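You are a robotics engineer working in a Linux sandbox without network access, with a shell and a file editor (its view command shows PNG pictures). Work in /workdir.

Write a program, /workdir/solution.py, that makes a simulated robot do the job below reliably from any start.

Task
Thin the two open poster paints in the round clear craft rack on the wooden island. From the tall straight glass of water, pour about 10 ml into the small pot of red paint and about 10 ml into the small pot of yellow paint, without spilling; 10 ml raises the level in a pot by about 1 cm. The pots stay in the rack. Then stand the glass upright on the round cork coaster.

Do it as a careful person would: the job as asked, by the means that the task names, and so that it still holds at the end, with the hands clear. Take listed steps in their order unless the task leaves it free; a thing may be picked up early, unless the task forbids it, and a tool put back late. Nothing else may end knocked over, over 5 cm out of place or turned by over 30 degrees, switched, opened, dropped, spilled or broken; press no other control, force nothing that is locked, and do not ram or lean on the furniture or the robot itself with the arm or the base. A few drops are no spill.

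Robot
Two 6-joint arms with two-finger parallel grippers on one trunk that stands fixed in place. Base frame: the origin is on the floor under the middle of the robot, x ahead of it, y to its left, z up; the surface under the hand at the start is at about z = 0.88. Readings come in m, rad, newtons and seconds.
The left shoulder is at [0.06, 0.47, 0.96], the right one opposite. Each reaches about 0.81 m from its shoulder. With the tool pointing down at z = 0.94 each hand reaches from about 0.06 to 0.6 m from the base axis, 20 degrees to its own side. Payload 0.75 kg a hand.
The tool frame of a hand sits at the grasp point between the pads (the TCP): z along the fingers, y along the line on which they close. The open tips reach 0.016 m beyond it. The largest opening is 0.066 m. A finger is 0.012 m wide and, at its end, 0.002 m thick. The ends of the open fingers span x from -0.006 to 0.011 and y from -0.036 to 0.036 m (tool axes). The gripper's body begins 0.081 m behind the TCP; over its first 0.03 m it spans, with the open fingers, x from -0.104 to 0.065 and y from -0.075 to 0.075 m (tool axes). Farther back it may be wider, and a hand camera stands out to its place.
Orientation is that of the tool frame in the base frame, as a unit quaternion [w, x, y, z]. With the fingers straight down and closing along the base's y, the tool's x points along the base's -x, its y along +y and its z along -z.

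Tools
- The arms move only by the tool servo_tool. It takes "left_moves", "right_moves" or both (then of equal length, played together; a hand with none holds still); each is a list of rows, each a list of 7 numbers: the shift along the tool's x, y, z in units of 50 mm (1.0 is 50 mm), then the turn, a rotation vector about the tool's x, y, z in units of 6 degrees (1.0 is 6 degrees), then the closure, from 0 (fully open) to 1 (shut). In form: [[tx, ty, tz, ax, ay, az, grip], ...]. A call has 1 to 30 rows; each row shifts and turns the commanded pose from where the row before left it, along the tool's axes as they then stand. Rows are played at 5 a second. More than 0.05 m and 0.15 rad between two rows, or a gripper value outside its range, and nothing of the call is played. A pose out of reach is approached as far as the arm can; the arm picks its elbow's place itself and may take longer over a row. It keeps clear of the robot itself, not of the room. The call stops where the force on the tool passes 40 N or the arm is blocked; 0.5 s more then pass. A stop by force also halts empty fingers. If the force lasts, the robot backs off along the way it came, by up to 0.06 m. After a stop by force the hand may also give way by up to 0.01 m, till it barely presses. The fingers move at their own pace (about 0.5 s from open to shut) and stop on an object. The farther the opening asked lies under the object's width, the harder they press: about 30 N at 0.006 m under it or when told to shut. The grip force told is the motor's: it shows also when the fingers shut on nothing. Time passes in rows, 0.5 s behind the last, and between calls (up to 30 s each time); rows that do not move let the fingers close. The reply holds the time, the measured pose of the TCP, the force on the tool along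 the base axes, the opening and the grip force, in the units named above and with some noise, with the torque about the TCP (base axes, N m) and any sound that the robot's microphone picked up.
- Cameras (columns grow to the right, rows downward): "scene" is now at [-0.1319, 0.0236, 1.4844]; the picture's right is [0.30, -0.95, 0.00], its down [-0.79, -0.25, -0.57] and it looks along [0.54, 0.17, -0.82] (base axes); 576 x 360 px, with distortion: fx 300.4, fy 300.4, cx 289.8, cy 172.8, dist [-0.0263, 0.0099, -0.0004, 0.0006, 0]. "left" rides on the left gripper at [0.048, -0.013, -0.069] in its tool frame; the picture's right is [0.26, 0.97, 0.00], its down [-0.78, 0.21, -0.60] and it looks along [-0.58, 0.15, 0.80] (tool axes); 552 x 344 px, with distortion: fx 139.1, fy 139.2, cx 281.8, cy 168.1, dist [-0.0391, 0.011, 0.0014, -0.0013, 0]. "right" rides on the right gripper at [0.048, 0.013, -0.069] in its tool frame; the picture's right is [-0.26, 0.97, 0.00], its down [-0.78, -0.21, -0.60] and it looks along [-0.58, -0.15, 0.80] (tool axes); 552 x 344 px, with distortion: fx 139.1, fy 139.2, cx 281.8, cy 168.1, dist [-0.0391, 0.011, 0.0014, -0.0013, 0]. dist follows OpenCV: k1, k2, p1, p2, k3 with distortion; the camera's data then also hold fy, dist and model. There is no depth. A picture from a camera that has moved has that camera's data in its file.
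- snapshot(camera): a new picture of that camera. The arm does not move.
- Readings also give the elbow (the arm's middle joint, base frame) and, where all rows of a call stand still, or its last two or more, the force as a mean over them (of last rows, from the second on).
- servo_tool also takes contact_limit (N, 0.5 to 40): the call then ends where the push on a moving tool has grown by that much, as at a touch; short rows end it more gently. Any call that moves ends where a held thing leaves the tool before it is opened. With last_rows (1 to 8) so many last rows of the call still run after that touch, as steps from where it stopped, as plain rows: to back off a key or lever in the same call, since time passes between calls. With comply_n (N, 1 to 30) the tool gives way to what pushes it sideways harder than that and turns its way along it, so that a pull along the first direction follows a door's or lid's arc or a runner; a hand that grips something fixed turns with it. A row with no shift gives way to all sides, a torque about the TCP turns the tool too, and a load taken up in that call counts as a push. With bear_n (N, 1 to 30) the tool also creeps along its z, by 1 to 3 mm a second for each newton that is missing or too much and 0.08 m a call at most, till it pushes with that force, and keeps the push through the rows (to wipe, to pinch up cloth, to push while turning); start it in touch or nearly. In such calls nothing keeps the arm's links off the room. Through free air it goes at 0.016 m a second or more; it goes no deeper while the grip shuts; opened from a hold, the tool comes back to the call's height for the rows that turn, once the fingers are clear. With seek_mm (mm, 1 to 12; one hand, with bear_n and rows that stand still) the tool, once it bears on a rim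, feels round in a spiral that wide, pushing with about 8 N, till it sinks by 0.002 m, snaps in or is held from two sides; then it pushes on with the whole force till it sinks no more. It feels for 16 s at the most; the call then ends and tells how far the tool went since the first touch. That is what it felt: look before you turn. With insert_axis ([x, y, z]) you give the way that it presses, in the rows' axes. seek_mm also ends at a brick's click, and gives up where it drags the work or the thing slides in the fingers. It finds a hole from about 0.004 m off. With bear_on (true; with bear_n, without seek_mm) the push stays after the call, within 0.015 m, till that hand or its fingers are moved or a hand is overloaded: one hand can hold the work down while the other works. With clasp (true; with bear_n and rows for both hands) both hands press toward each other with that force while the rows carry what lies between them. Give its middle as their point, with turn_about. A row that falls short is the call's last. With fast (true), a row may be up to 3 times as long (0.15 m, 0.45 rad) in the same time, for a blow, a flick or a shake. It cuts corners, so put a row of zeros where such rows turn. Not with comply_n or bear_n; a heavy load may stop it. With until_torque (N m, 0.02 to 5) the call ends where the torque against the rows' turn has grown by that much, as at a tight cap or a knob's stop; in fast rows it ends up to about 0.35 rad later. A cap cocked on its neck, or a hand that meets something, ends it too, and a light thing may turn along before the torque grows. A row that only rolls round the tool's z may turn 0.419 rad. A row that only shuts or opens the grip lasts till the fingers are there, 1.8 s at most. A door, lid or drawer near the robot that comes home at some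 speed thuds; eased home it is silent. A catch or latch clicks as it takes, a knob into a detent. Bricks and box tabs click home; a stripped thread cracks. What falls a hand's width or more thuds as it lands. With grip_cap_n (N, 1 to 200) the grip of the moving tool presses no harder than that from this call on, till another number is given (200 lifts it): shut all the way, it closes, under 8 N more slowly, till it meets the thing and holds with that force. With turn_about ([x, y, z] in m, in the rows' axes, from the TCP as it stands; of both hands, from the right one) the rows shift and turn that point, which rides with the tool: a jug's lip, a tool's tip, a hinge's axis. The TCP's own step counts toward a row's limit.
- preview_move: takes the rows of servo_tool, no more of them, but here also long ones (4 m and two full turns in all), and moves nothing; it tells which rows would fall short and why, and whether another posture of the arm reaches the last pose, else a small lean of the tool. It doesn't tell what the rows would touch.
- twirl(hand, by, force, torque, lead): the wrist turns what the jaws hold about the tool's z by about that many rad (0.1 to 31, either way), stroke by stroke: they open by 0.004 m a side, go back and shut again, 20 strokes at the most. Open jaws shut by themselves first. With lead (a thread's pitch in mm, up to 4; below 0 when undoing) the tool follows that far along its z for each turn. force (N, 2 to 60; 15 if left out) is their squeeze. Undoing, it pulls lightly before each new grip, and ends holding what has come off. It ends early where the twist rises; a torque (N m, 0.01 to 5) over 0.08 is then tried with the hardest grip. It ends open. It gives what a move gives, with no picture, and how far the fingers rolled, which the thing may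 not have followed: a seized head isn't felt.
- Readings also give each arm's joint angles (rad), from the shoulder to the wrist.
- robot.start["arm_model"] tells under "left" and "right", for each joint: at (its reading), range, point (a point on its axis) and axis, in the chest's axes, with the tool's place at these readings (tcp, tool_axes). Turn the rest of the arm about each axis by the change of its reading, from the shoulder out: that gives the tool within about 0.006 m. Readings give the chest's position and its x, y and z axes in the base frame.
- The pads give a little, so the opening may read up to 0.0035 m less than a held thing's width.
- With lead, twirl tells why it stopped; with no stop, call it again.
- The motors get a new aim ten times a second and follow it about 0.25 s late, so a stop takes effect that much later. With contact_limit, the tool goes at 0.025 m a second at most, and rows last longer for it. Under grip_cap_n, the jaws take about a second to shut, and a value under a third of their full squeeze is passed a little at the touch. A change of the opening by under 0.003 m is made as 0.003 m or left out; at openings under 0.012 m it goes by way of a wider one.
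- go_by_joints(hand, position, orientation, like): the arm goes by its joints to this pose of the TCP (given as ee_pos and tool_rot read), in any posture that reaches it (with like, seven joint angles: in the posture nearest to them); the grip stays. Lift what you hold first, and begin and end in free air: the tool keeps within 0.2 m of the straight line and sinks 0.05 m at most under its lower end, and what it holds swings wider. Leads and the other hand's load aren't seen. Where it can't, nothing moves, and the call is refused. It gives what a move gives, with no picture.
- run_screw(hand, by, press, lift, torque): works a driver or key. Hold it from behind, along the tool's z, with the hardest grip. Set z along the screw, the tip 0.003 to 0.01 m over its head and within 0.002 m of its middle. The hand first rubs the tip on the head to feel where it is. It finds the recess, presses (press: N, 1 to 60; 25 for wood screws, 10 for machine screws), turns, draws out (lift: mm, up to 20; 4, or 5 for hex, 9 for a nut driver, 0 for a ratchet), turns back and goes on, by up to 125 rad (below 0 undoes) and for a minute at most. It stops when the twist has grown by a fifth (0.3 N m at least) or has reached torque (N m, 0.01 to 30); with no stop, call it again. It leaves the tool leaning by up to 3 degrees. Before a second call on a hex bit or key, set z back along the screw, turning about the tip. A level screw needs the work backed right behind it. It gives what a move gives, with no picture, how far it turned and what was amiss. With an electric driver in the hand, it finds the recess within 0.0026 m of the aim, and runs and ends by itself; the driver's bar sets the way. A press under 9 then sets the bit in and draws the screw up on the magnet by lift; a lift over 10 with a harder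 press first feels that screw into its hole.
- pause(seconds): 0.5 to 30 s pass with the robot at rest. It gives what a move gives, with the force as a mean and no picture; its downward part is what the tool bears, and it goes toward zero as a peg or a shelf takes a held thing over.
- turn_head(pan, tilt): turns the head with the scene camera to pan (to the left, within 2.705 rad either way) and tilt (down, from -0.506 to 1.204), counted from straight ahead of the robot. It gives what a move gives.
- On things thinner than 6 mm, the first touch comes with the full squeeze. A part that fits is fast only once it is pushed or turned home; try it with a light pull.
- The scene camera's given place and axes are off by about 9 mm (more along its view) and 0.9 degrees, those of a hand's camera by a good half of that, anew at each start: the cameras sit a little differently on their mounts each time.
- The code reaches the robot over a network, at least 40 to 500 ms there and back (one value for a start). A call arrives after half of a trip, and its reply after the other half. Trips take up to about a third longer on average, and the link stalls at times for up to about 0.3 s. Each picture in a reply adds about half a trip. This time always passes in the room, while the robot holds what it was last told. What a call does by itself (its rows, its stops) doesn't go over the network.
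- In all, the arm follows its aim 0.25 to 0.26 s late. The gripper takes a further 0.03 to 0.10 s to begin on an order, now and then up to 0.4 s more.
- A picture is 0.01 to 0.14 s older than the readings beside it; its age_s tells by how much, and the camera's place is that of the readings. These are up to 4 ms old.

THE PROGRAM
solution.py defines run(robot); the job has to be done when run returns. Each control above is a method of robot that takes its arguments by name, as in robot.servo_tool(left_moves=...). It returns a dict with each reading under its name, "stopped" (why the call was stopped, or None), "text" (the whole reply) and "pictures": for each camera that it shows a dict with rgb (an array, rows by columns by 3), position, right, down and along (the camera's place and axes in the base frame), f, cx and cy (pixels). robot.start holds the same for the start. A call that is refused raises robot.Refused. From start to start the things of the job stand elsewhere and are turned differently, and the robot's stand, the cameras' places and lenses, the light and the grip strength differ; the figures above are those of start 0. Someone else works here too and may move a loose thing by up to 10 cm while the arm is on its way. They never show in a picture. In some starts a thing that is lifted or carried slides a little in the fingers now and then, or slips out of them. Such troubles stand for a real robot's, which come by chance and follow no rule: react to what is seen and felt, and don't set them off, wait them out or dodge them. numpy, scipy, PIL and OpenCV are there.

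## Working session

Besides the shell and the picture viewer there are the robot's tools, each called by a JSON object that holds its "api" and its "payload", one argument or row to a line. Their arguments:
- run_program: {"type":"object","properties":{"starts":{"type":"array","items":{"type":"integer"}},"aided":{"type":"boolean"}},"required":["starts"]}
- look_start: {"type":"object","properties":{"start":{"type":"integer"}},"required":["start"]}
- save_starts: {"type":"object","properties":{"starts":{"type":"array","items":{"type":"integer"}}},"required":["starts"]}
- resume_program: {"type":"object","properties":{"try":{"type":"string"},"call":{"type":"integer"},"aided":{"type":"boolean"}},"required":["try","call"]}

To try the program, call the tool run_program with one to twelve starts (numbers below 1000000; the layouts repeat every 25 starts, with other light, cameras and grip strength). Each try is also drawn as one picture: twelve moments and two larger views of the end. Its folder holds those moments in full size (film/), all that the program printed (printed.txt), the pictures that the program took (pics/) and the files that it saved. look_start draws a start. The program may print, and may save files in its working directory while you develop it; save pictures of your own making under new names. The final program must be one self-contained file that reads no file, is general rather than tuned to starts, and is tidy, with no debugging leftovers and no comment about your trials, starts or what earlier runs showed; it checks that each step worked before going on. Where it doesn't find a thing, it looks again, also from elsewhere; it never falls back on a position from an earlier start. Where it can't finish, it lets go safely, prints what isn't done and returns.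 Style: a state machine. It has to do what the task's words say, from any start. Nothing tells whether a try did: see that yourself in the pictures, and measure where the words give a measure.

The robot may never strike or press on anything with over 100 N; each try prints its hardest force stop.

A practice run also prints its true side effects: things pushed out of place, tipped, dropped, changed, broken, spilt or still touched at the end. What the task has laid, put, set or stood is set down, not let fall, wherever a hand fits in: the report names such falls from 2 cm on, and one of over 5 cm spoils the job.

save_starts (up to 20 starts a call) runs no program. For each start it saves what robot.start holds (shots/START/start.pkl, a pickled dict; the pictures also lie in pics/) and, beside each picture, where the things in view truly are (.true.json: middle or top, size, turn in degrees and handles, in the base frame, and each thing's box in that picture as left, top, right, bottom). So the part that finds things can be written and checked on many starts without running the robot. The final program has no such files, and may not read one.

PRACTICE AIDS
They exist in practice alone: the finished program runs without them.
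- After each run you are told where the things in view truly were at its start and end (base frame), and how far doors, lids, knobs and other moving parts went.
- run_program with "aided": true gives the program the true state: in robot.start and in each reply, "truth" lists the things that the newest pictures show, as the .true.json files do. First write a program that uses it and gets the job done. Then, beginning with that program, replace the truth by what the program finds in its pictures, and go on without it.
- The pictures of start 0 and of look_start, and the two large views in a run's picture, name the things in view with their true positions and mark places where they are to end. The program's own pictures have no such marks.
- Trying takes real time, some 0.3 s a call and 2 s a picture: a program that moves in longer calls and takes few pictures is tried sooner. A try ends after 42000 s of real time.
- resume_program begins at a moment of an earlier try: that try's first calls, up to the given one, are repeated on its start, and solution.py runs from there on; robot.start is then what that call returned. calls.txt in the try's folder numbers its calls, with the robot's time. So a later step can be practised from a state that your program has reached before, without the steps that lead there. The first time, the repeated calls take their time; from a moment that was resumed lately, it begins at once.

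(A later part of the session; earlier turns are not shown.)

View /workdir/runs/037_start212/film.png

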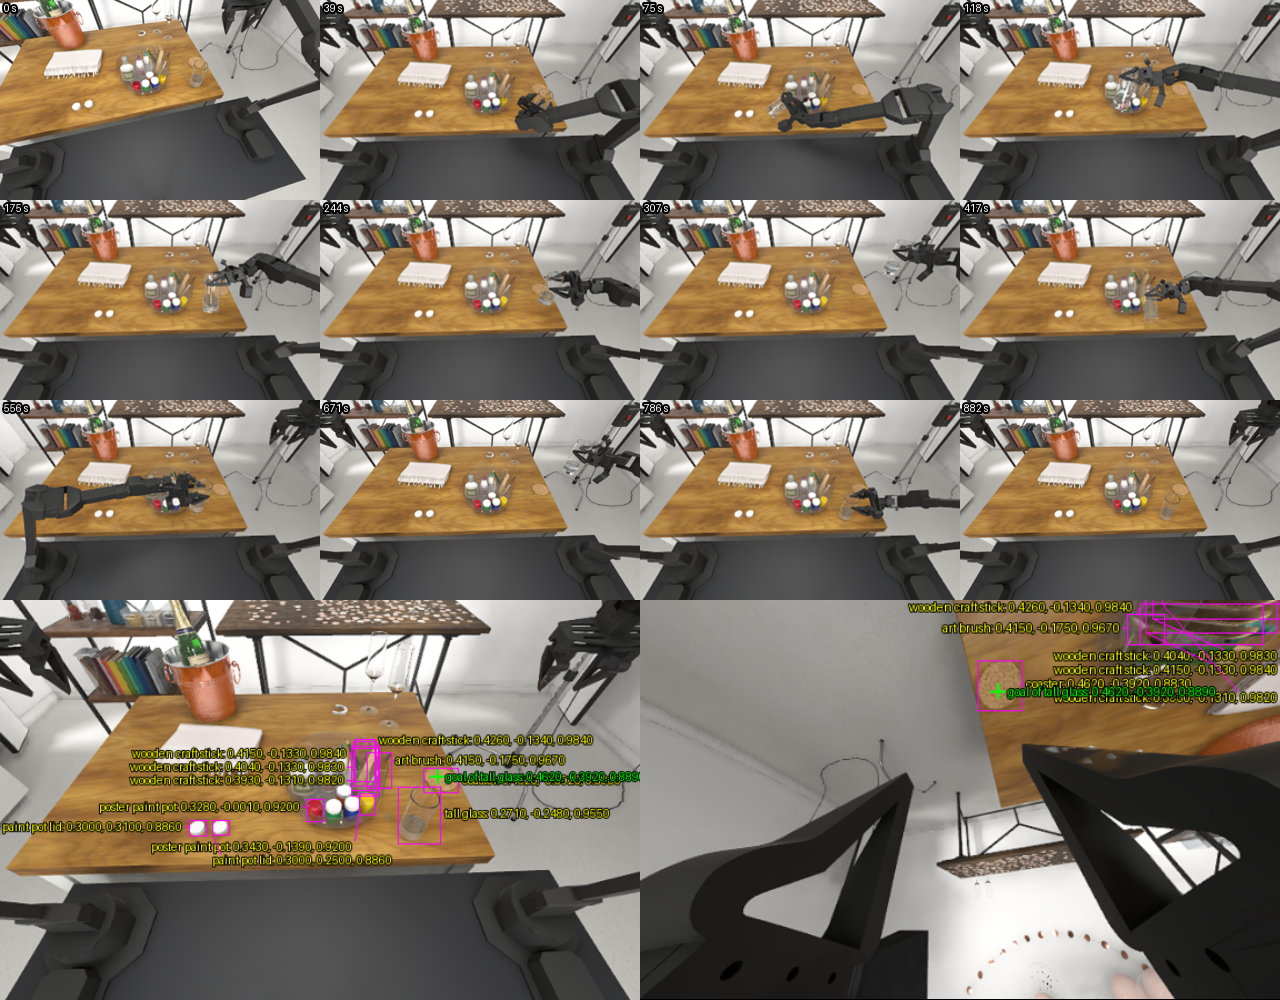

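```bash
cd /workdir/dev; ls ../runs/037_start212/pics | grep png | tr '\n' ' '; cat mont.py | head -20; cat ../runs/035_start212/printed.txt; cat seqv.py; cat src/32_close.py | sed -n 1,200p
```

```text
000_left.png 000_right.png 000_scene.png 005_scene.png 009_right.png 013_right.png 016_right.png 018_right.png 021_right.png 023_right.png 026_right.png 028_right.png 031_right.png 035_right.png 039_right.png 041_right.png 044_right.png 047_right.png 051_right.png 054_right.png 057_right.png 059_right.png 062_right.png 064_right.png 067_right.png 069_right.png 077_right.png 080_right.png 082_right.png 084_right.png 087_right.png 090_right.png 092_right.png 095_right.png 097_right.png 099_right.png 102_right.png 104_right.png 106_right.png 109_right.png 113_right.png 117_right.png 118_right.png 128_right.png 131_right.png 133_right.png 135_right.png 137_right.png 140_right.png 142_right.png 146_right.png 148_right.png 150_right.png 152_right.png 155_right.png 157_right.png 159_right.png 161_right.png 164_right.png 166_right.png 168_right.png 171_right.png 173_right.png 177_right.png 179_right.png 181_right.png 184_right.png 187_right.png 189_right.png 191_right.png 193_right.png 194_right.png 199_scene.png 201_right.png 202_right.png 213_right.png 215_right.png 217_right.png 219_right.png 221_right.png 224_right.png 227_right.png 230_right.png 232_right.png 235_right.png 237_right.png 239_right.png 241_right.png 243_right.png 245_right.png 248_right.png 250_right.png 253_right.png 255_right.png 257_right.png 259_right.png 262_right.png 264_right.png 266_right.png 268_right.png 271_right.png 273_right.png 276_right.png 279_right.png 281_right.png 282_right.png 292_right.png 294_right.png 296_right.png 298_right.png 300_right.png 302_right.png 309_scene.png 312_left.png 315_left.png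 317_left.png 319_left.png 322_left.png 325_left.png 327_left.png 329_left.png 331_left.png 333_left.png 334_left.png 337_left.png 338_left.png 349_left.png 351_left.png 353_left.png 355_left.png 357_left.png 360_left.png 366_scene.png 368_right.png 370_right.png 372_right.png 374_right.png 376_right.png 378_right.png 380_right.png 383_right.png 385_right.png 387_right.png 389_right.png 391_right.png 393_right.png 394_right.png 398_scene.png 401_right.png 403_right.png 405_right.png 408_right.png 410_right.png 412_right.png 414_right.png 417_right.png 419_right.png 422_right.png 425_right.png 426_right.png 436_right.png 439_right.png 441_right.png 443_right.png 445_right.png 447_right.png 449_right.png 451_right.png 453_right.png 455_right.png 457_right.png 459_right.png 461_right.png 464_right.png 467_right.png 469_right.png 471_right.png 473_right.png 475_right.png 477_right.png 480_right.png 482_right.png 484_right.png 487_right.png 489_right.png 491_right.png 492_right.png 502_right.png 504_right.png 506_right.png 508_right.png 510_right.png 512_right.png import pickle, numpy as np, cv2, json
ims=[]
for s in range(25):
    d=pickle.load(open(f'shots/{s}/start.pkl','rb'))
    im=d['pictures']['scene']['rgb'][:,:,::-1].copy()
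    cv2.putText(im,str(s),(5,20),0,0.7,(0,0,255),2)
    ims.append(im)
    th={}
    for c in ['scene','left','right']:
        for t in json.load(open(f'shots/{s}/pics/000_{c}.true.json'))['things']:
            th[(t['name'],tuple(t['centre']))]=t
    print(s, d['head pan, tilt'], d['left_ee_pos'], d['right_ee_pos'], d['chest position'])
    for (n,c),t in sorted(th.items()):
        if n in('tall glass','coaster','poster paint pot') or n not in ('wooden craft stick','glue cap','paint pot lid','art brush'): print('    ',n,c,t['size'],t['yaw'],t['foot_top_z'])
for k in range(0,25,9):
    sub=ims[k:k+9]
    while len(sub)<9: sub.append(np.zeros_like(ims[0]))
    cv2.imwrite(f'dev/m{k//9}.png',np.vstack([np.hstack(sub[i:i+3]) for i in (0,3,6)]))
aim: the glass slid in the fingers
The red paint has got about 9.3 ml.
The yellow paint has got about 11.1 ml.
Both paints are thinned; the glass is on the coaster.
# all close pictures of a pot in a try, from the pictures alone
import sys; a=sys.argv[1:]; sys.argv=['x','none','240']
exec(open('/workdir/dev/lv.py').read().split('ims=[]; S=')[0])
S=int(a[0]); cols=int(a[1]); ims=[]
for spec in a[2:]:
    r,c=spec.split(':'); c={'r':'red','y':'yellow'}[c]; F=frames('/workdir/runs/'+r.replace('/','_start'))
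    for f,v,ce,st in F.get(c,[]):
        up=v.axes@UP; ang=np.degrees(np.arctan2(up[0],-up[1])); M=cv2.getRotationMatrix2D(tuple(ce),ang,S/190); M[:,2]+=np.array([S/2,S*0.62])-ce
        im=cv2.warpAffine(v.rgb[...,::-1],M,(S,S),flags=cv2.INTER_CUBIC); cv2.putText(im,r[4:]+' '+f.split('/')[-1][:3],(3,14),0,0.5,(255,255,255),1); ims.append(im)
tile(ims,cols); print(len(ims))
# ---------------------------------------------------------------- measuring with a hand's camera

def camera_place(hand):
    """About where a hand's camera sits in the tool's frame."""
    return np.array([0.048, 0.013 * SIDE[hand], -0.069])


def finger_edges():
    """Points on those edges of the open fingers that the camera sees, and their tangents, in the tool's frame."""
    root, tip, tip_top, tip_out, back = np.array([[-22.65, 38.8, -45], [-0.95, 33, 16.75], [8.65, 33, 16.75],
                                                  [8.65, 35.85, 16.75], [16.3, 50.75, -20]]) * 1e-3
    points, tangents = [], []
    for side in (1, -1):
        for a, b, shares in ((root, tip, np.linspace(0, 0.96, 24)), (tip, tip_top, np.linspace(0.3, 0.7, 6)),
                             (tip_out, back, np.linspace(0.1, 1, 12))):
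            points.append((a + shares[:, None] * (b - a)) * [1, side, 1])
            tangents.append(np.tile(side * unit(b - a) * [1, side, 1], (len(shares), 1)))
    return np.vstack(points), np.vstack(tangents)


def fit_mount(view):
    """Corrects a view that is given in the tool's frame until the open fingers lie where the picture shows them."""
    bright = smooth(view.rgb.max(2), 0.7)
    light = np.log(bright + 20)
    points, tangents = finger_edges()
    shifts = grid(*[np.arange(-0.0144, 0.0145, 0.0012)] * 3)
    uv, n = view.normals(points[::2] - shifts[:, None], tangents[::2])
    contrast = np.clip(sample(light, uv + 2.5 * n) - sample(light, uv - 2.5 * n), -0.6, 0.6).mean(1)
    error = np.r_[shifts[contrast.argmax()] * 1e3, 0, 0, 0]

    def corrected(e):
        return view.moved(e[:3] * 1e-3, e[3:] * 1e-2)

    for width in (5, 3, 2):
        uv, n = corrected(error).normals(points, tangents)
        seen, strength = edges_along(bright, uv, n, width)
        weight = (strength > 12) / 0.3
        error = least_squares(lambda e: np.r_[((corrected(e).project(points) - seen) * n).sum(1) * weight,
                                              e[:3] / 5, e[3:] / 0.6], error, loss="soft_l1").x
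    return corrected(error)


def finger_mask(view):
    """The pixels that the fingers cover, for a view given in the tool's frame."""
    mask = np.zeros(view.rgb.shape[:2], np.uint8)
    outline = np.array([[-40, 43, -60], [-23, 35, -45], [-1, 29.5, 17], [9, 29.5, 17], [10, 36, 17], [26, 58, -45]])
    for side in (1, -1):
        uv = view.project(outline * [1e-3, side * 1e-3, 1e-3])
        corners = [[side * 2000, uv[-1, 1]], [side * 2000, 2000], [uv[0, 0], 2000]]
        cv2.fillPoly(mask, [np.vstack([uv, corners]).astype(np.int32)], 1)
    return mask.astype(np.float32)


def edges_along(image, uv, normals, width, either_way=False):
    """Where the picture rises (or changes) most along each normal, within a width in pixels, and by how much."""
    offsets = np.linspace(-width, width, 21)
    places, step = uv[:, None] + offsets[:, None] * normals[:, None], 0.75 * normals[:, None]
    rise = sample(image, places + step) - sample(image, places - step)
    offset, strength = peaks(np.abs(rise) if either_way else rise, offsets)
    return uv + offset[:, None] * normals, strength


class Edges:
    """Which way the edges and lines of a picture run, whether they are light or dark."""

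    def __init__(self, view):
        gy, gx = np.gradient(np.log(smooth(view.rgb, 0.7) + 25), axis=(0, 1))
        energy = (gx * gx + gy * gy).mean(2) + 0.025 ** 2
        self.view, self.blurred = view, {}
        self.field = np.dstack([(gx * gx - gy * gy).mean(2) / energy, (2 * gx * gy).mean(2) / energy])

    def agreement(self, points, tangents, blur):
        """From -1 to 1: how well the picture's edges run along curves, at each of their points."""
        if blur not in self.blurred:
            self.blurred[blur] = smooth(self.field, blur)
        uv, n = self.view.normals(points, tangents)
        a, b = np.moveaxis(sample(self.blurred[blur], uv), -1, 0)
        return a * (n[..., 0] ** 2 - n[..., 1] ** 2) + 2 * b * n[..., 0] * n[..., 1]


def glass_outline(eye, rims, axes, count):
    """Points and tangents of glasses seen from `eye`: 2 * count on the rim, then count on the sides."""
    rims, axes = rims[:, None], axes[:, None]
    towards = across(eye - rims, axes)
    e1, e2 = unit(towards), np.cross(axes, unit(towards))
    t = np.linspace(0, 2 * np.pi, 2 * count, endpoint=False)[:, None]
    rim, along = rims + RIM_RADIUS * (np.cos(t) * e1 + np.sin(t) * e2), np.cos(t) * e2 - np.sin(t) * e1
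    rim += 0.0008 * np.tile([1, -1], count)[:, None] * unit(np.cross(along, rim - eye))
    graze = np.minimum(RIM_RADIUS / norm(towards), 0.99)[..., None]
    outward = graze * e1 + np.repeat([1, -1], count // 2)[:, None] * np.sqrt(1 - graze ** 2) * e2
    depths = np.tile(0.008 + 0.125 * np.linspace(0, 1, count // 2) ** 1.5, 2)
    sides = rims + RIM_RADIUS * outward - depths[:, None] * axes
    return np.concatenate([rim, sides], 1), np.concatenate([along, np.broadcast_to(axes, sides.shape)], 1)


def fit_glass(view, pose, reach, steps, spread, water_share):
    """The middle of the glass's rim, its axis, and how well the picture agrees with that outline.

    `pose` turns rows of numbers into rims and axes. The numbers are searched within `reach`
    in `steps` and then refined; `spread` tells how far from zero each is expected to lie.
    In an upright glass the water's surface, at whatever level fits best, counts with `water_share`.
    """
    edges, rng = Edges(view), np.random.default_rng(0)

    def agreement(rims, axes, blur, count):
        """A rim seen edge-on is a mere line, and to a camera that looks into the glass its sides do not show."""
        points, tangents = glass_outline(view.place, rims, axes, count)
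        agree, sight = edges.agreement(points, tangents, blur), view.place - rims
        rim = agree[:, :2 * count].mean(1) * np.clip((unit(sight) * axes).sum(1) / 0.14, 0, 1)
        share = 0.35 * np.clip(2 * norm(across(sight, axes)) / GLASS_RADIUS - 2.2, 0, 1)
        scores = (1 - water_share) * ((1 - share) * rim + share * agree[:, 2 * count:].mean(1))
        if water_share:
            likely, on_rim = np.argsort(-scores)[:400, None], np.arange(0, 2 * count, 2)
            surface = rims[likely] + (points[likely, on_rim] - rims[likely]) * WATER_RADIUS / RIM_RADIUS
            levels = [edges.agreement(surface - depth * axes[likely], tangents[likely, on_rim], blur).mean(1)
                      for depth in np.arange(*WATER_UNDER_RIM, 0.003 * blur)]
            scores[likely[:, 0]] += water_share * np.max(levels, 0)
        return scores

    def best(trials, blur, count, keep):
        parts = np.array_split(trials, len(trials) // 3000 + 1)
        scores = np.concatenate([agreement(*pose(part), blur, count) for part in parts])
        return trials[np.argsort(0.01 * ((trials / spread) ** 2).sum(1) - scores)[:keep]]

    trials = best(grid(*[np.arange(-(r // s), r // s + 1) * s for r, s in zip(reach, steps)]), 2.5, 14, 40)
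    for k, (blur, keep) in enumerate(((2.0, 30), (1.5, 20), (1.2, 15), (1.2, 10), (1.2, 10), (1.2, 10))):
        trials = np.repeat(trials, 400 // len(trials), 0)
        trials = best(trials + 0.5 * 0.7 ** k * np.array(steps) * rng.normal(size=trials.shape), blur, 32, keep)
    rims, axes = pose(np.median(trials, 0)[None])
    return rims[0], axes[0], agreement(rims, axes, 1.2, 32)[0]


def fit_standing_glass(view, rim, axis, reach, lean=6.5 * DEG):
    ahead = unit(across(rim - view.place, UP))
    frame, step = np.array([ahead, np.cross(UP, ahead), UP]), 0.025 * norm(rim - view.place)
    within = (reach, reach, min(reach, 0.02), lean, lean)
    return fit_glass(view, lambda x: (rim + x[:, :3] @ frame, unit(axis + x[:, 3:] @ frame[:2])),
                     within, (1.6 * step, step, step, 3 * DEG, 3 * DEG), within, water_share=0.25)


def fit_held_glass(view, rim, axis):
    """For a view in the tool's frame. Between the pads the glass can slide two ways and swing about their line."""
    def pose(x):
        axes = unit(about(1, x[:, 2]) @ axis + np.outer(x[:, 3], [0, 1, 0]))
        shifts = np.column_stack([np.zeros(len(x)), x[:, 4], x[:, 1]])
        return across(rim, axis) + (rim @ axis + x[:, :1]) * axes + shifts, axes

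    return fit_glass(view, pose, (0.024, 0.012, 48 * DEG, 0, 0), (0.0015, 0.002, 2 * DEG, 1.5 * DEG, 0.001),
                     (0.015, 0.005, 30 * DEG, 2 * DEG, 0.0015), water_share=0.0)


def glass_mask(view, rim, axis):
    """The pixels that a glass covers."""
    ends = np.vstack([circle(rim - depth * axis, axis, GLASS_RADIUS + 0.001, 24)[0] for depth in (0, GLASS_HEIGHT)])
    mask = np.zeros(view.rgb.shape[:2], np.uint8)
    cv2.fillConvexPoly(mask, cv2.convexHull(np.round(view.project(ends)).astype(np.int32)), 1)
    return mask.astype(np.float32)


def find_coaster_below(view, centre, reach):
    """The middle of the coaster from close by, and a score.

    It is found by the cork's speckles, which stand out against the wood's streaks, and then placed by its edge.
    """
    colours = np.log(smooth(view.rgb, 0.6) + 20)
    gy, gx = np.gradient(smooth(np.log(view.rgb.sum(2) + 40.0), 0.6))
    xx, xy, yy = (smooth(product, 1.4) for product in (gx * gx, gx * gy, gy * gy))
    speckle = 0.5 * np.log(np.maximum(xx + yy - np.hypot(xx - yy, 2 * xy), 1e-8))
    brown = (np.abs(paleness(view, centre) - 0.3) < 0.55).astype(np.float32)
    edges, (edge, tangents) = Edges(view), circle(np.zeros(3), UP, COASTER_RADIUS, 36)
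    arcs = ring(COASTER_RADIUS, 96).reshape(16, 6, 3)

    def corkness(spots):
        middle, inner, on, outer = (spots[:, None] + share * edge for share in (0.65, 0.88, 1.0, 1.2))
        step = np.minimum(view.read(speckle, middle), view.read(speckle, inner)) - view.read(speckle, outer)
        fits = view.read(brown, inner) * (np.tanh(step / 0.7) + 0.5 * edges.agreement(on, tangents, 1.2))
        seen = view.shows(inner) & view.shows(outer)
        return (fits * seen).sum(1) / (seen.sum(1) + 12)

    def contrast(spots):
        inner, outer = (view.read(colours, spots[:, None, None] + share * arcs).mean(2) for share in (0.968, 1.032))
        return np.tanh(norm(inner - outer) / 0.25).sum(1)

    spot, score = best_spot(corkness, centre, reach, 0.005)
    arcs = arcs[(view.shows(spot + 0.84 * arcs) & view.shows(spot + 1.16 * arcs)).all(1)]
    return (best_spot(contrast, spot, 0.018, 0.002)[0] if len(arcs) > 2 else spot), score


def table_margin(view, spot):
    """How far the table's wood reaches from a spot towards the robot, up to 0.08."""
    backs = np.arange(0, 0.081, 0.004)
    points = spot + grid(-backs, np.linspace(-0.1, 0.1, 41), [0.0]).reshape(len(backs), -1, 3)
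    seen = view.shows(points)
    wood = (view.read(paleness(view, spot), points) < 0.55) & seen
    return backs[(wood.sum(1) + 1 < 0.25 * seen.sum(1)) | (backs == backs[-1])][0]


def pot_outline(eye, mouth, axis):
    """Points, tangents and weights of a pot seen from `eye`.
```

```bash
cd /workdir/dev; cat > sheet2.py <<'EOF'
import sys,cv2,numpy as np,glob
R='/workdir/runs/'+sys.argv[1].replace('/','_start')+'/pics/'; cols=int(sys.argv[2]); sc=float(sys.argv[3]); ims=[]
for n in sys.argv[4:]:
    f=glob.glob(R+'%03d_*.png'%int(n))[0]; im=cv2.resize(cv2.imread(f),(int(552*sc),int(344*sc)),interpolation=cv2.INTER_CUBIC); cv2.putText(im,n,(4,18),0,0.6,(0,0,255),2); ims.append(im)
while len(ims)%cols: ims.append(ims[0]*0)
cv2.imwrite('/workdir/dev/s.png',np.vstack([np.hstack(ims[i:i+cols]) for i in range(0,len(ims),cols)]))
EOF
python sheet2.py 037/212 3 1 128 131 133 135 137 140 142 146 148 150 152 155; sed -n 200,289p src/32_close.py
```

```text
    46 points lie on its outline, then 26 on the far and 10 on the near edge of its mouth.
    """
    height = (eye - mouth) @ axis
    towards = across(eye - mouth, axis)
    distance = norm(towards)

    def radial(angles):
        return (np.outer(np.cos(angles), towards) + np.outer(np.sin(angles), np.cross(axis, towards))) / distance

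    angles = np.linspace(0.9, 2 * np.pi - 0.9, 36)
    bulge, slope = POT_RADIUS - POT_NECK, np.full(len(angles), 0.5)
    for _ in range(6):
        radius, drop = POT_NECK + bulge * np.cos(slope), POT_SHOULDER * (1 - np.sin(slope))
        slope = np.arctan2(POT_SHOULDER * np.maximum(radius - distance * np.cos(angles), 0), bulge * (height + drop))
    shoulder_points = radius[:, None] * radial(angles) - np.outer(drop, axis)
    shoulder_normals = unit(POT_SHOULDER * np.cos(slope)[:, None] * radial(angles)
                            + np.outer(bulge * np.sin(slope), axis))
    sides = radial(np.repeat([1, -1], 5) * np.arccos(min(POT_RADIUS / distance, 1)))
    side_points = POT_RADIUS * sides - np.outer(np.tile(np.linspace(POT_SHOULDER, 0.03, 5), 2), axis)
    edge = radial(np.linspace(1.0, 2 * np.pi + 1.0, 36, endpoint=False))
    points = mouth + np.vstack([shoulder_points, side_points, POT_MOUTH * edge])
    tangents = np.vstack([np.cross(np.vstack([shoulder_normals, sides]), points[:46] - eye), np.cross(edge, axis)])
    return points, unit(tangents), np.r_[slope > 0.02, np.ones(46)]


def fit_pot(view, colour, mouth, up, reach=0.0):
    """Middle of a pot's mouth, the pot's axis, and about the share of its outline in view that was found."""
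    paint = smooth(paintness(view.rgb, colour), 0.6)
    light = np.log(smooth(view.rgb[..., 0], 0.6) + 15)
    outer, far, near = slice(0, 46), slice(46, 72), slice(72, None)

    def outline(middle, axis):
        points, tangents, weight = pot_outline(view.place, middle, axis)
        uv, n = view.normals(points, tangents)
        return points, uv, n * np.sign(((uv - view.project(middle)) * n).sum(1, keepdims=True)), weight

    expected = mouth
    for half in (reach, reach / 3, reach / 9) if reach else ():
        points, uv, n, weight = outline(mouth, up)
        shifts = grid(*[np.linspace(-half, half, 15)] * 2, np.linspace(-1, 1, 11) * min(half, 0.014))
        step = n * max(2.0, 30 * half / norm(mouth - view.place))
        uv = view.project(points + shifts[:, None])
        body = sample(paint, uv[:, outer] - step[outer]) - sample(paint, uv[:, outer] + step[outer])
        far_edge = sample(light, uv[:, far] + unit(n[far])) - sample(light, uv[:, far] - step[far])
        fits = np.hstack([body, np.tanh(far_edge / 0.4)])
        fits = np.where(view.shows(points + shifts[:, None])[:, :far.stop], fits, 0.3) @ weight[:far.stop] / far.stop
        mouth = mouth + shifts[(fits - 0.04 * (norm(mouth + shifts - expected) / reach) ** 2).argmax()]

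    def pose(x):
        return mouth + x[:3] * 1e-3, unit(up + np.r_[x[3:] * 1e-2, 0])

    def misses(x):
        return ((view.project(pot_outline(view.place, *pose(x))[0]) - seen) * n).sum(1)

    x = np.zeros(5)
    for width in (4, 2.5, 2):
        points, uv, n, weight = outline(*pose(x))
        seen, strength = edges_along(light, uv, n, width)
        seen[outer], strength[outer] = edges_along(-paint, uv[outer], n[outer], width)
        seen[near], strength[near] = edges_along(3 * light, uv[near], n[near], width + 1, either_way=True)
        weight = weight * (strength > 0.11) * view.shows(points, width)
        x = least_squares(lambda x: np.r_[misses(x) * weight / 0.4, x[2] / 6, x[3:] / 3], x, loss="soft_l1").x
    return (*pose(x), (weight @ (np.abs(misses(x)) < 1)) / (view.shows(points).sum() + 12))


Level = namedtuple("Level", "depth shade surface unevenness")
Level.__doc__ = """What shows in a pot: how far under the mouth the dark band of the far wall ends, if it does,
how much darker that wall is than the liquid's surface, and how light and how uneven the surface is."""


def read_wall(view, mouth, up):
    """The level in a pot, or None if its far wall is hidden."""
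    image, sight = smooth(np.log(view.rgb.sum(2) + 40.0), 0.4), mouth - view.place
    ahead, angles = unit(across(sight, up)), np.linspace(-0.5, 0.5, 21)[:, None]
    under_neck = (POT_BORE - POT_MOUTH) * -(sight @ up) / (sight @ ahead + POT_MOUTH)
    depths = np.arange(under_neck - 0.0005, 0.016, 0.0001)
    wall = mouth + POT_BORE * (np.cos(angles) * ahead + np.sin(angles) * np.cross(up, ahead))
    wall = wall[:, None] - depths[:, None] * up
    wall = wall[view.shows(wall[:, len(depths) // 3])]
    spots = grid(np.arange(-0.012, 0.0055, 0.001), np.arange(-0.012, 0.0125, 0.001))
    spots = mouth + spots[norm(spots) < 0.0125] @ [ahead, np.cross(up, ahead)]
    if len(wall) < 7 or view.shows(spots).mean() < 0.3:
        return None
    light = np.percentile(view.read(image, wall), 30, axis=0)
    ends = depths[light - np.minimum.accumulate(light) > 0.12]
    dim, surface = np.percentile(view.read(smooth(image, 0.9), spots[view.shows(spots)]), [4, 50])
    return Level(ends[0] if len(ends) else None, surface - light[depths > 0.003].mean(), surface, surface - dim)
```

View /workdir/dev/s.png

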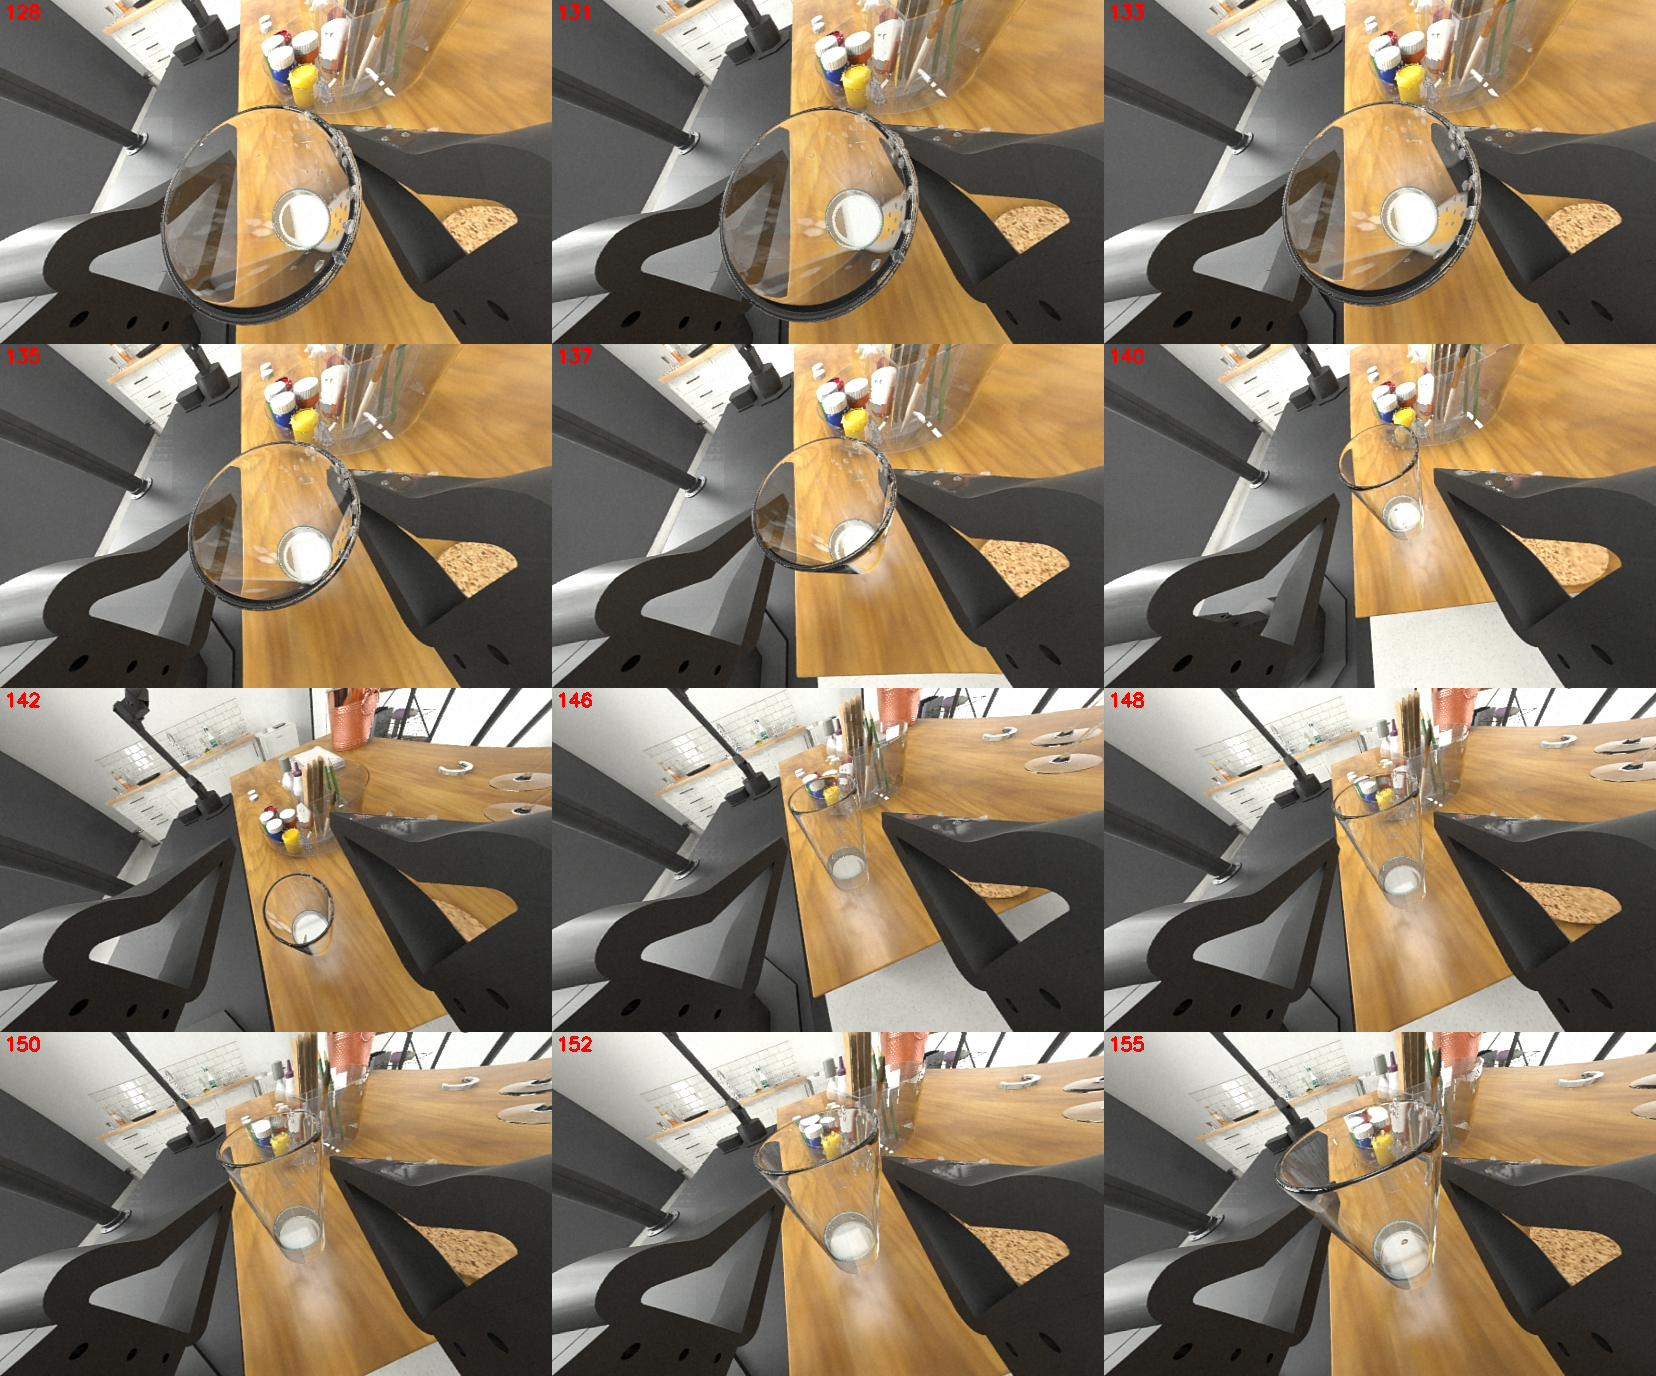

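```bash
cd /workdir/dev; python sheet2.py 037/212 3 1 104 106 109 113 117 161 166 168 171 173 177 179 181 184 187
```

```text
(no output)
```

View /workdir/dev/s.png

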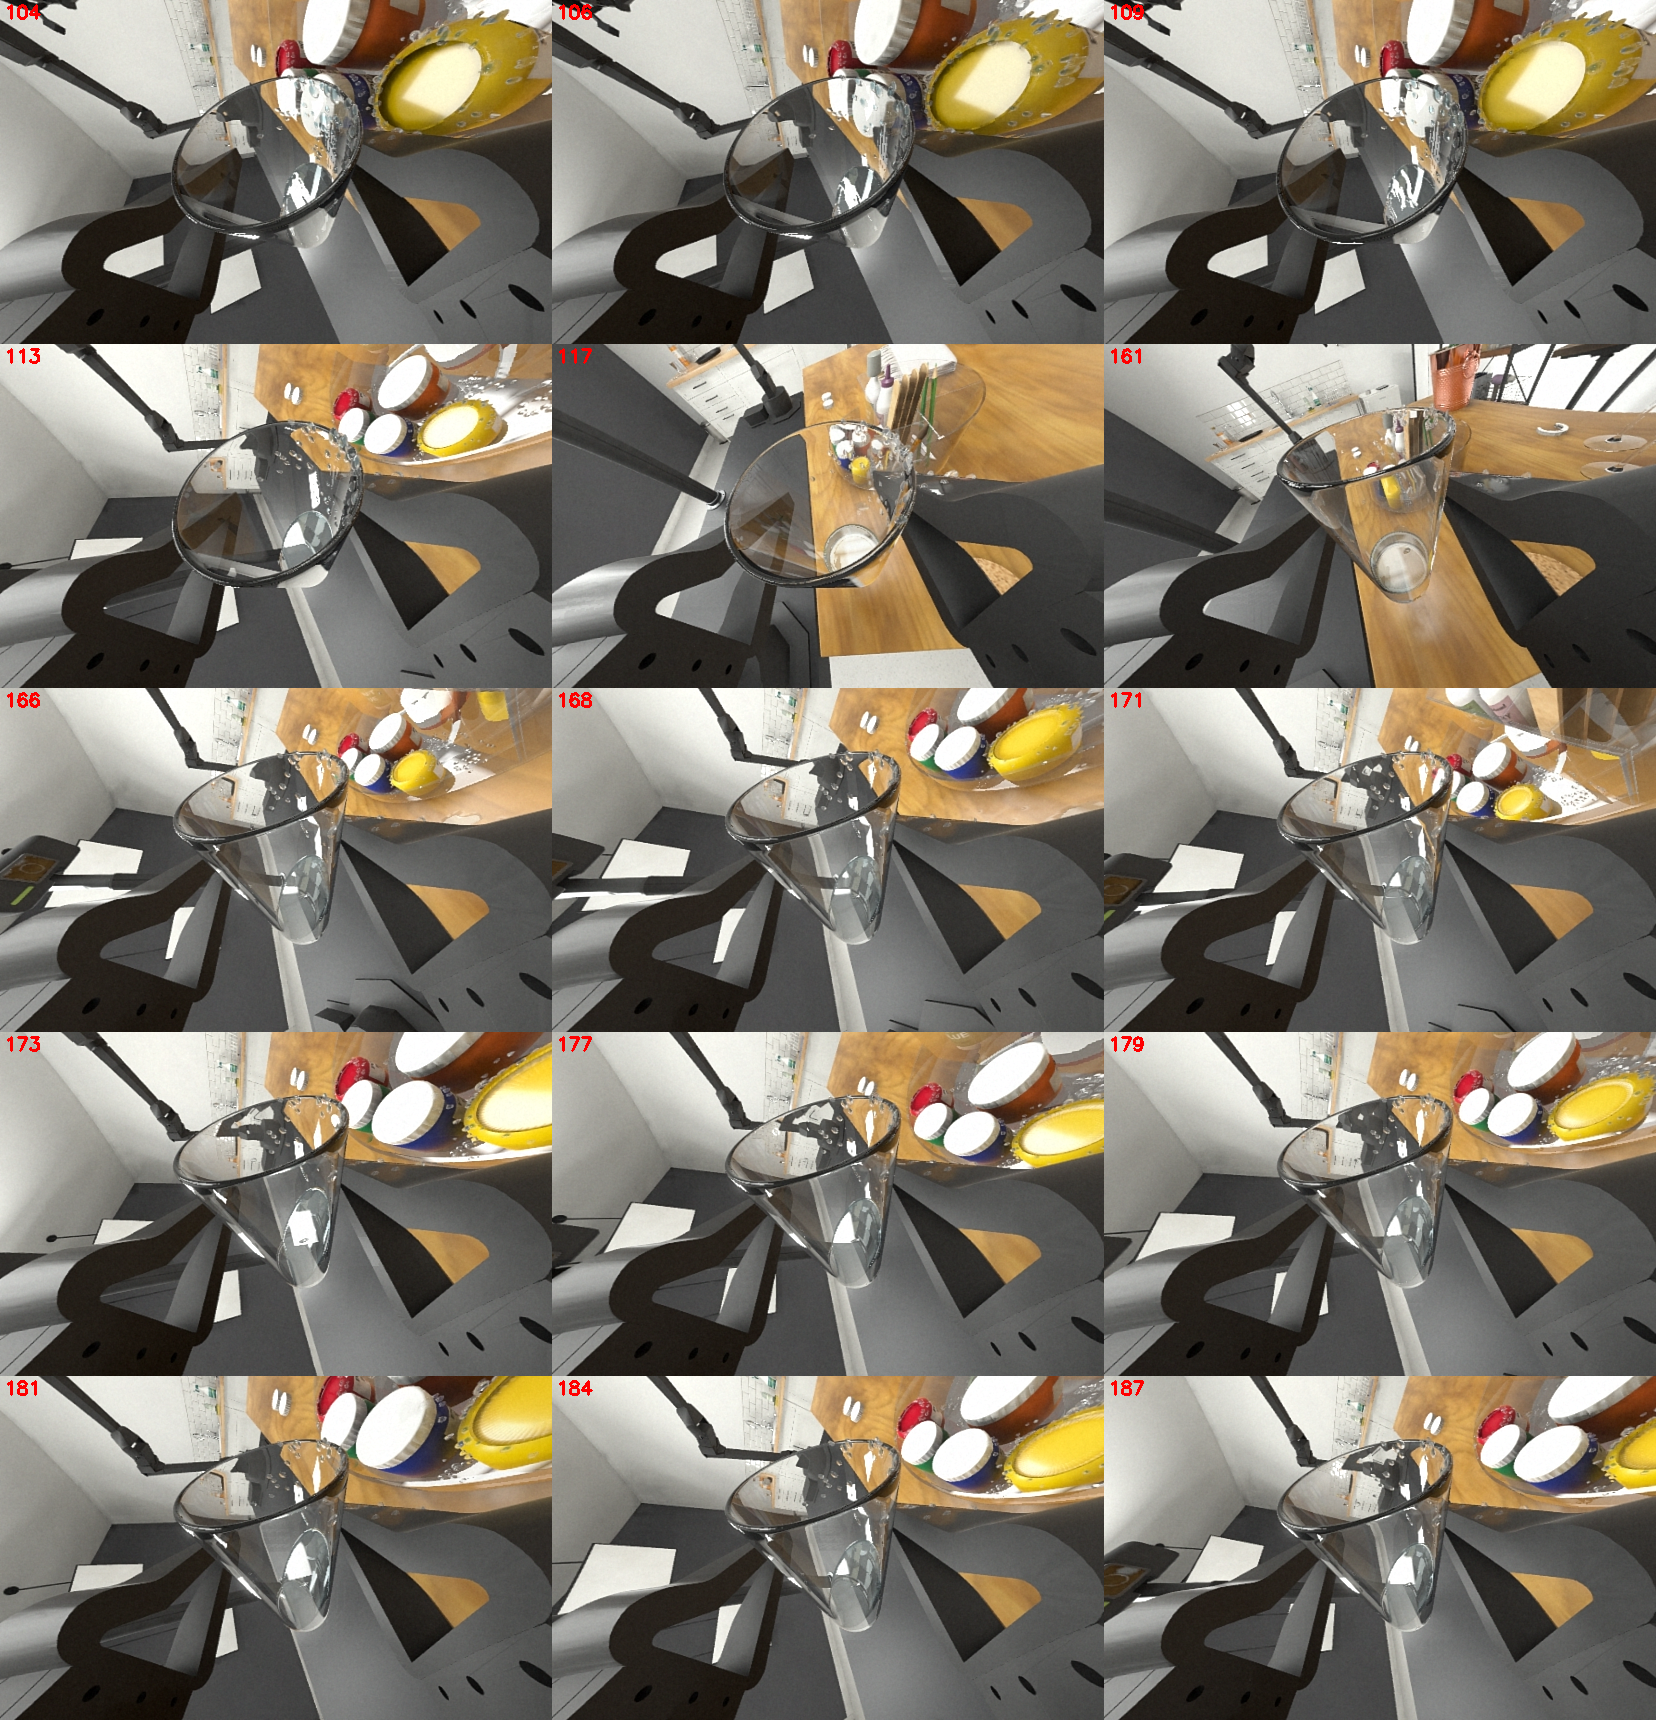

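```bash
cd /workdir/dev; cat lv.py; sed -n '/^def paintness/,/^def find_rack/p' src/30_vision.py; cat src/10_base.py | sed -n 1,105p
```

```text
# last close picture of each pot, from the pictures of a try alone
exec(open('/workdir/dev/ld.py').read())
def frames(d):
    out={}
    for f in sorted(glob.glob(d+'/pics/*_left.png')+glob.glob(d+'/pics/*_right.png'),key=lambda f:int(f.split('/')[-1].split('_')[0])):
        p=loadpic(f); v=View(p)
        if v.place[2]>1.06: continue
        for c in('red','yellow'):
            m=(paintness(v.rgb,c)>0.45).astype(np.uint8); m=cv2.morphologyEx(m,cv2.MORPH_CLOSE,np.ones((15,15),np.uint8)); n,lab,st,ce=cv2.connectedComponentsWithStats(m)
            if n>1:
                k=1+st[1:,4].argmax()
                if st[k,4]>2200 and abs(v.axes[0][2])>0.55: out.setdefault(c,[]).append((f,v,ce[k],st[k]))
    return out
ims=[]; S=int(sys.argv[2])
for d in sorted(glob.glob('/workdir/runs/%s_*'%sys.argv[1])):
    F=frames(d); txt=open(d+'/printed.txt').read()
    for c in('red','yellow'):
        if c not in F: continue
        import re; g=re.search(c+r' paint has got about ([\d.]+)',txt)
        for f,v,ce,st in (F[c][-1],):
            up=v.axes@UP; ang=np.degrees(np.arctan2(up[0],-up[1])); M=cv2.getRotationMatrix2D(tuple(ce),ang,S/125); M[:,2]+=S/2-ce
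            im=cv2.warpAffine(v.rgb[...,::-1],M,(S,S),flags=cv2.INTER_CUBIC); cv2.putText(im,d.split('start')[-1]+' '+(g.group(1) if g else '-'),(3,14),0,0.5,(255,255,255),1); ims.append(im)
tile(ims,6)
def paintness(rgb, colour):
    """How much each pixel has the colour of a paint, from 0 to 1."""
    r, g, b = np.moveaxis(rgb.astype(np.float32), -1, 0)
    excess = r - g - np.maximum(g - b, 0) if colour == "red" else g - b - 1.5 * np.abs(0.86 * r - g)
    return np.clip(excess / (r + 15), 0, 1)


def paleness(view, centre=WORK_MIDDLE, reach=0.3):
    """How much paler than the table's wood each pixel is: about 0 for wood, 0.5 for cork, 1 for grey."""
    r, _, b = np.moveaxis(smooth(view.rgb, 0.7) + 6, -1, 0)
    blueness = np.log(b / r)
    spots = centre + grid(*[np.linspace(-reach, reach, 40)] * 2, [0.0])
    values = view.read(blueness, spots[view.shows(spots)])
    wood = np.median(values[values < np.percentile(values, 10) + 0.35])
    return (blueness - wood) / max(-wood, 0.5)


def find_pot(view, colour, centre, reach):
    paint = smooth(paintness(view.rgb, colour), 0.6)
    inside, outside = np.vstack([ring(0.016, 12), ring(0.008, 4)]), ring(0.027)
    outside = outside[outside @ unit(across(centre - view.place, UP)) > -0.01]
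    spot, score = best_spot(lambda s: view.read(paint, s[:, None] + inside).mean(1)
                            - view.read(paint, s[:, None] + outside).mean(1),
                            at_height(centre, POT_TOP - 0.004), reach, 0.006)
    return at_height(spot, POT_TOP), score


def find_rack_yaw(view, yellow):
"""Thins the red and the yellow poster paint from the glass of water, then stands the glass on its coaster.

The glass is held just under its rim with the hand's camera above it. That camera then sees
the rim, the pot's mouth and the level in the pot in one picture, and the pour is steered by it.
Lengths are in metres and angles in radians unless a name or a comment says otherwise.
"""
from collections import Counter, namedtuple
from copy import copy

import cv2
import numpy as np
from scipy.ndimage import map_coordinates
from scipy.optimize import least_squares
from scipy.spatial.transform import Rotation

DEG = np.pi / 180
UP = np.array([0.0, 0.0, 1.0])

# Sizes of the things of the job.
TABLE = 0.88
GLASS_RADIUS, GLASS_HEIGHT, RIM_RADIUS = 0.031, 0.15, 0.030
WATER_RADIUS, WATER_UNDER_RIM = 0.028, (0.086, 0.122)
COASTER_RADIUS, COASTER_TOP = 0.05, TABLE + 0.006
POT_RADIUS, POT_SHOULDER, POT_NECK, POT_MOUTH, POT_BORE = 0.0205, 0.0043, 0.0138, 0.0153, 0.018
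POT_TOP = TABLE + 0.064
LID_TOP, LOOSE_LID_TOP, TALL_THINGS_TOP = TABLE + 0.077, TABLE + 0.014, TABLE + 0.32
TRUNK_FRONT, TRUNK_TOP = 0.15, TABLE + 0.015

# The rack, in its own axes with the origin on its pivot: a low front with the pots, a tall back.
RACK_RADIUS, RACK_FRONT_TOP, RACK_DIVIDER = 0.138, TABLE + 0.06, -0.038
RACK_WALL_TOP, RACK_CONTENTS_TOP = TABLE + 0.125, TABLE + 0.2
RACK_YELLOW = np.array([-0.077, -0.080, 0.0])
RACK_LIDS = np.array([[-0.101, -0.037, 0.0], [-0.108, 0.010, 0.0], [-0.060, -0.020, 0.0]])


class Trouble(Exception):
    """A step did not work."""


# ---------------------------------------------------------------- geometry

def norm(v):
    return np.linalg.norm(v, axis=-1)


def unit(v):
    v = np.asarray(v, float)
    return v / np.maximum(norm(v), 1e-12)[..., None]


def across(v, axis):
    """The part of v at right angles to a unit axis."""
    return v - (v * axis).sum(-1, keepdims=True) * axis


def angle_between(a, b):
    return np.arccos(np.clip((a * b).sum(-1), -1, 1))


def turn(vector):
    return Rotation.from_rotvec(vector).as_matrix()


def turn_vector(matrix):
    return Rotation.from_matrix(matrix).as_rotvec()


def turn_onto(a, b):
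    """The smallest turn that takes unit vector a to unit vector b."""
    return turn(unit(np.cross(a, b)) * angle_between(a, b))


def about(axis, angle):
    """Turns about a coordinate axis (0, 1 or 2), for any array of angles."""
    angle = np.asarray(angle, float)
    i, j = (axis + 1) % 3, (axis + 2) % 3
    m = np.zeros(angle.shape + (3, 3))
    m[..., axis, axis] = 1
    m[..., i, i] = m[..., j, j] = np.cos(angle)
    m[..., j, i] = np.sin(angle)
    m[..., i, j] = -np.sin(angle)
    return m


def heading(angle):
    return about(2, angle)[..., 0]


def at_height(point, z):
    return np.array([point[0], point[1], z])


def grid(*axes):
    """All combinations of the values on the axes, one a row."""
    return np.stack(np.meshgrid(*axes, indexing="ij"), -1).reshape(-1, len(axes))


def circle(centre, axis, radius, count):
    """Points on a circle, and the tangents there."""
    e1 = unit(np.cross(axis, [0.1, 1.0, 0.2]))
    e2 = np.cross(axis, e1)
    t = np.linspace(0, 2 * np.pi, count, endpoint=False)[:, None]
    return centre + radius * (np.cos(t) * e1 + np.sin(t) * e2), np.cos(t) * e2 - np.sin(t) * e1
```

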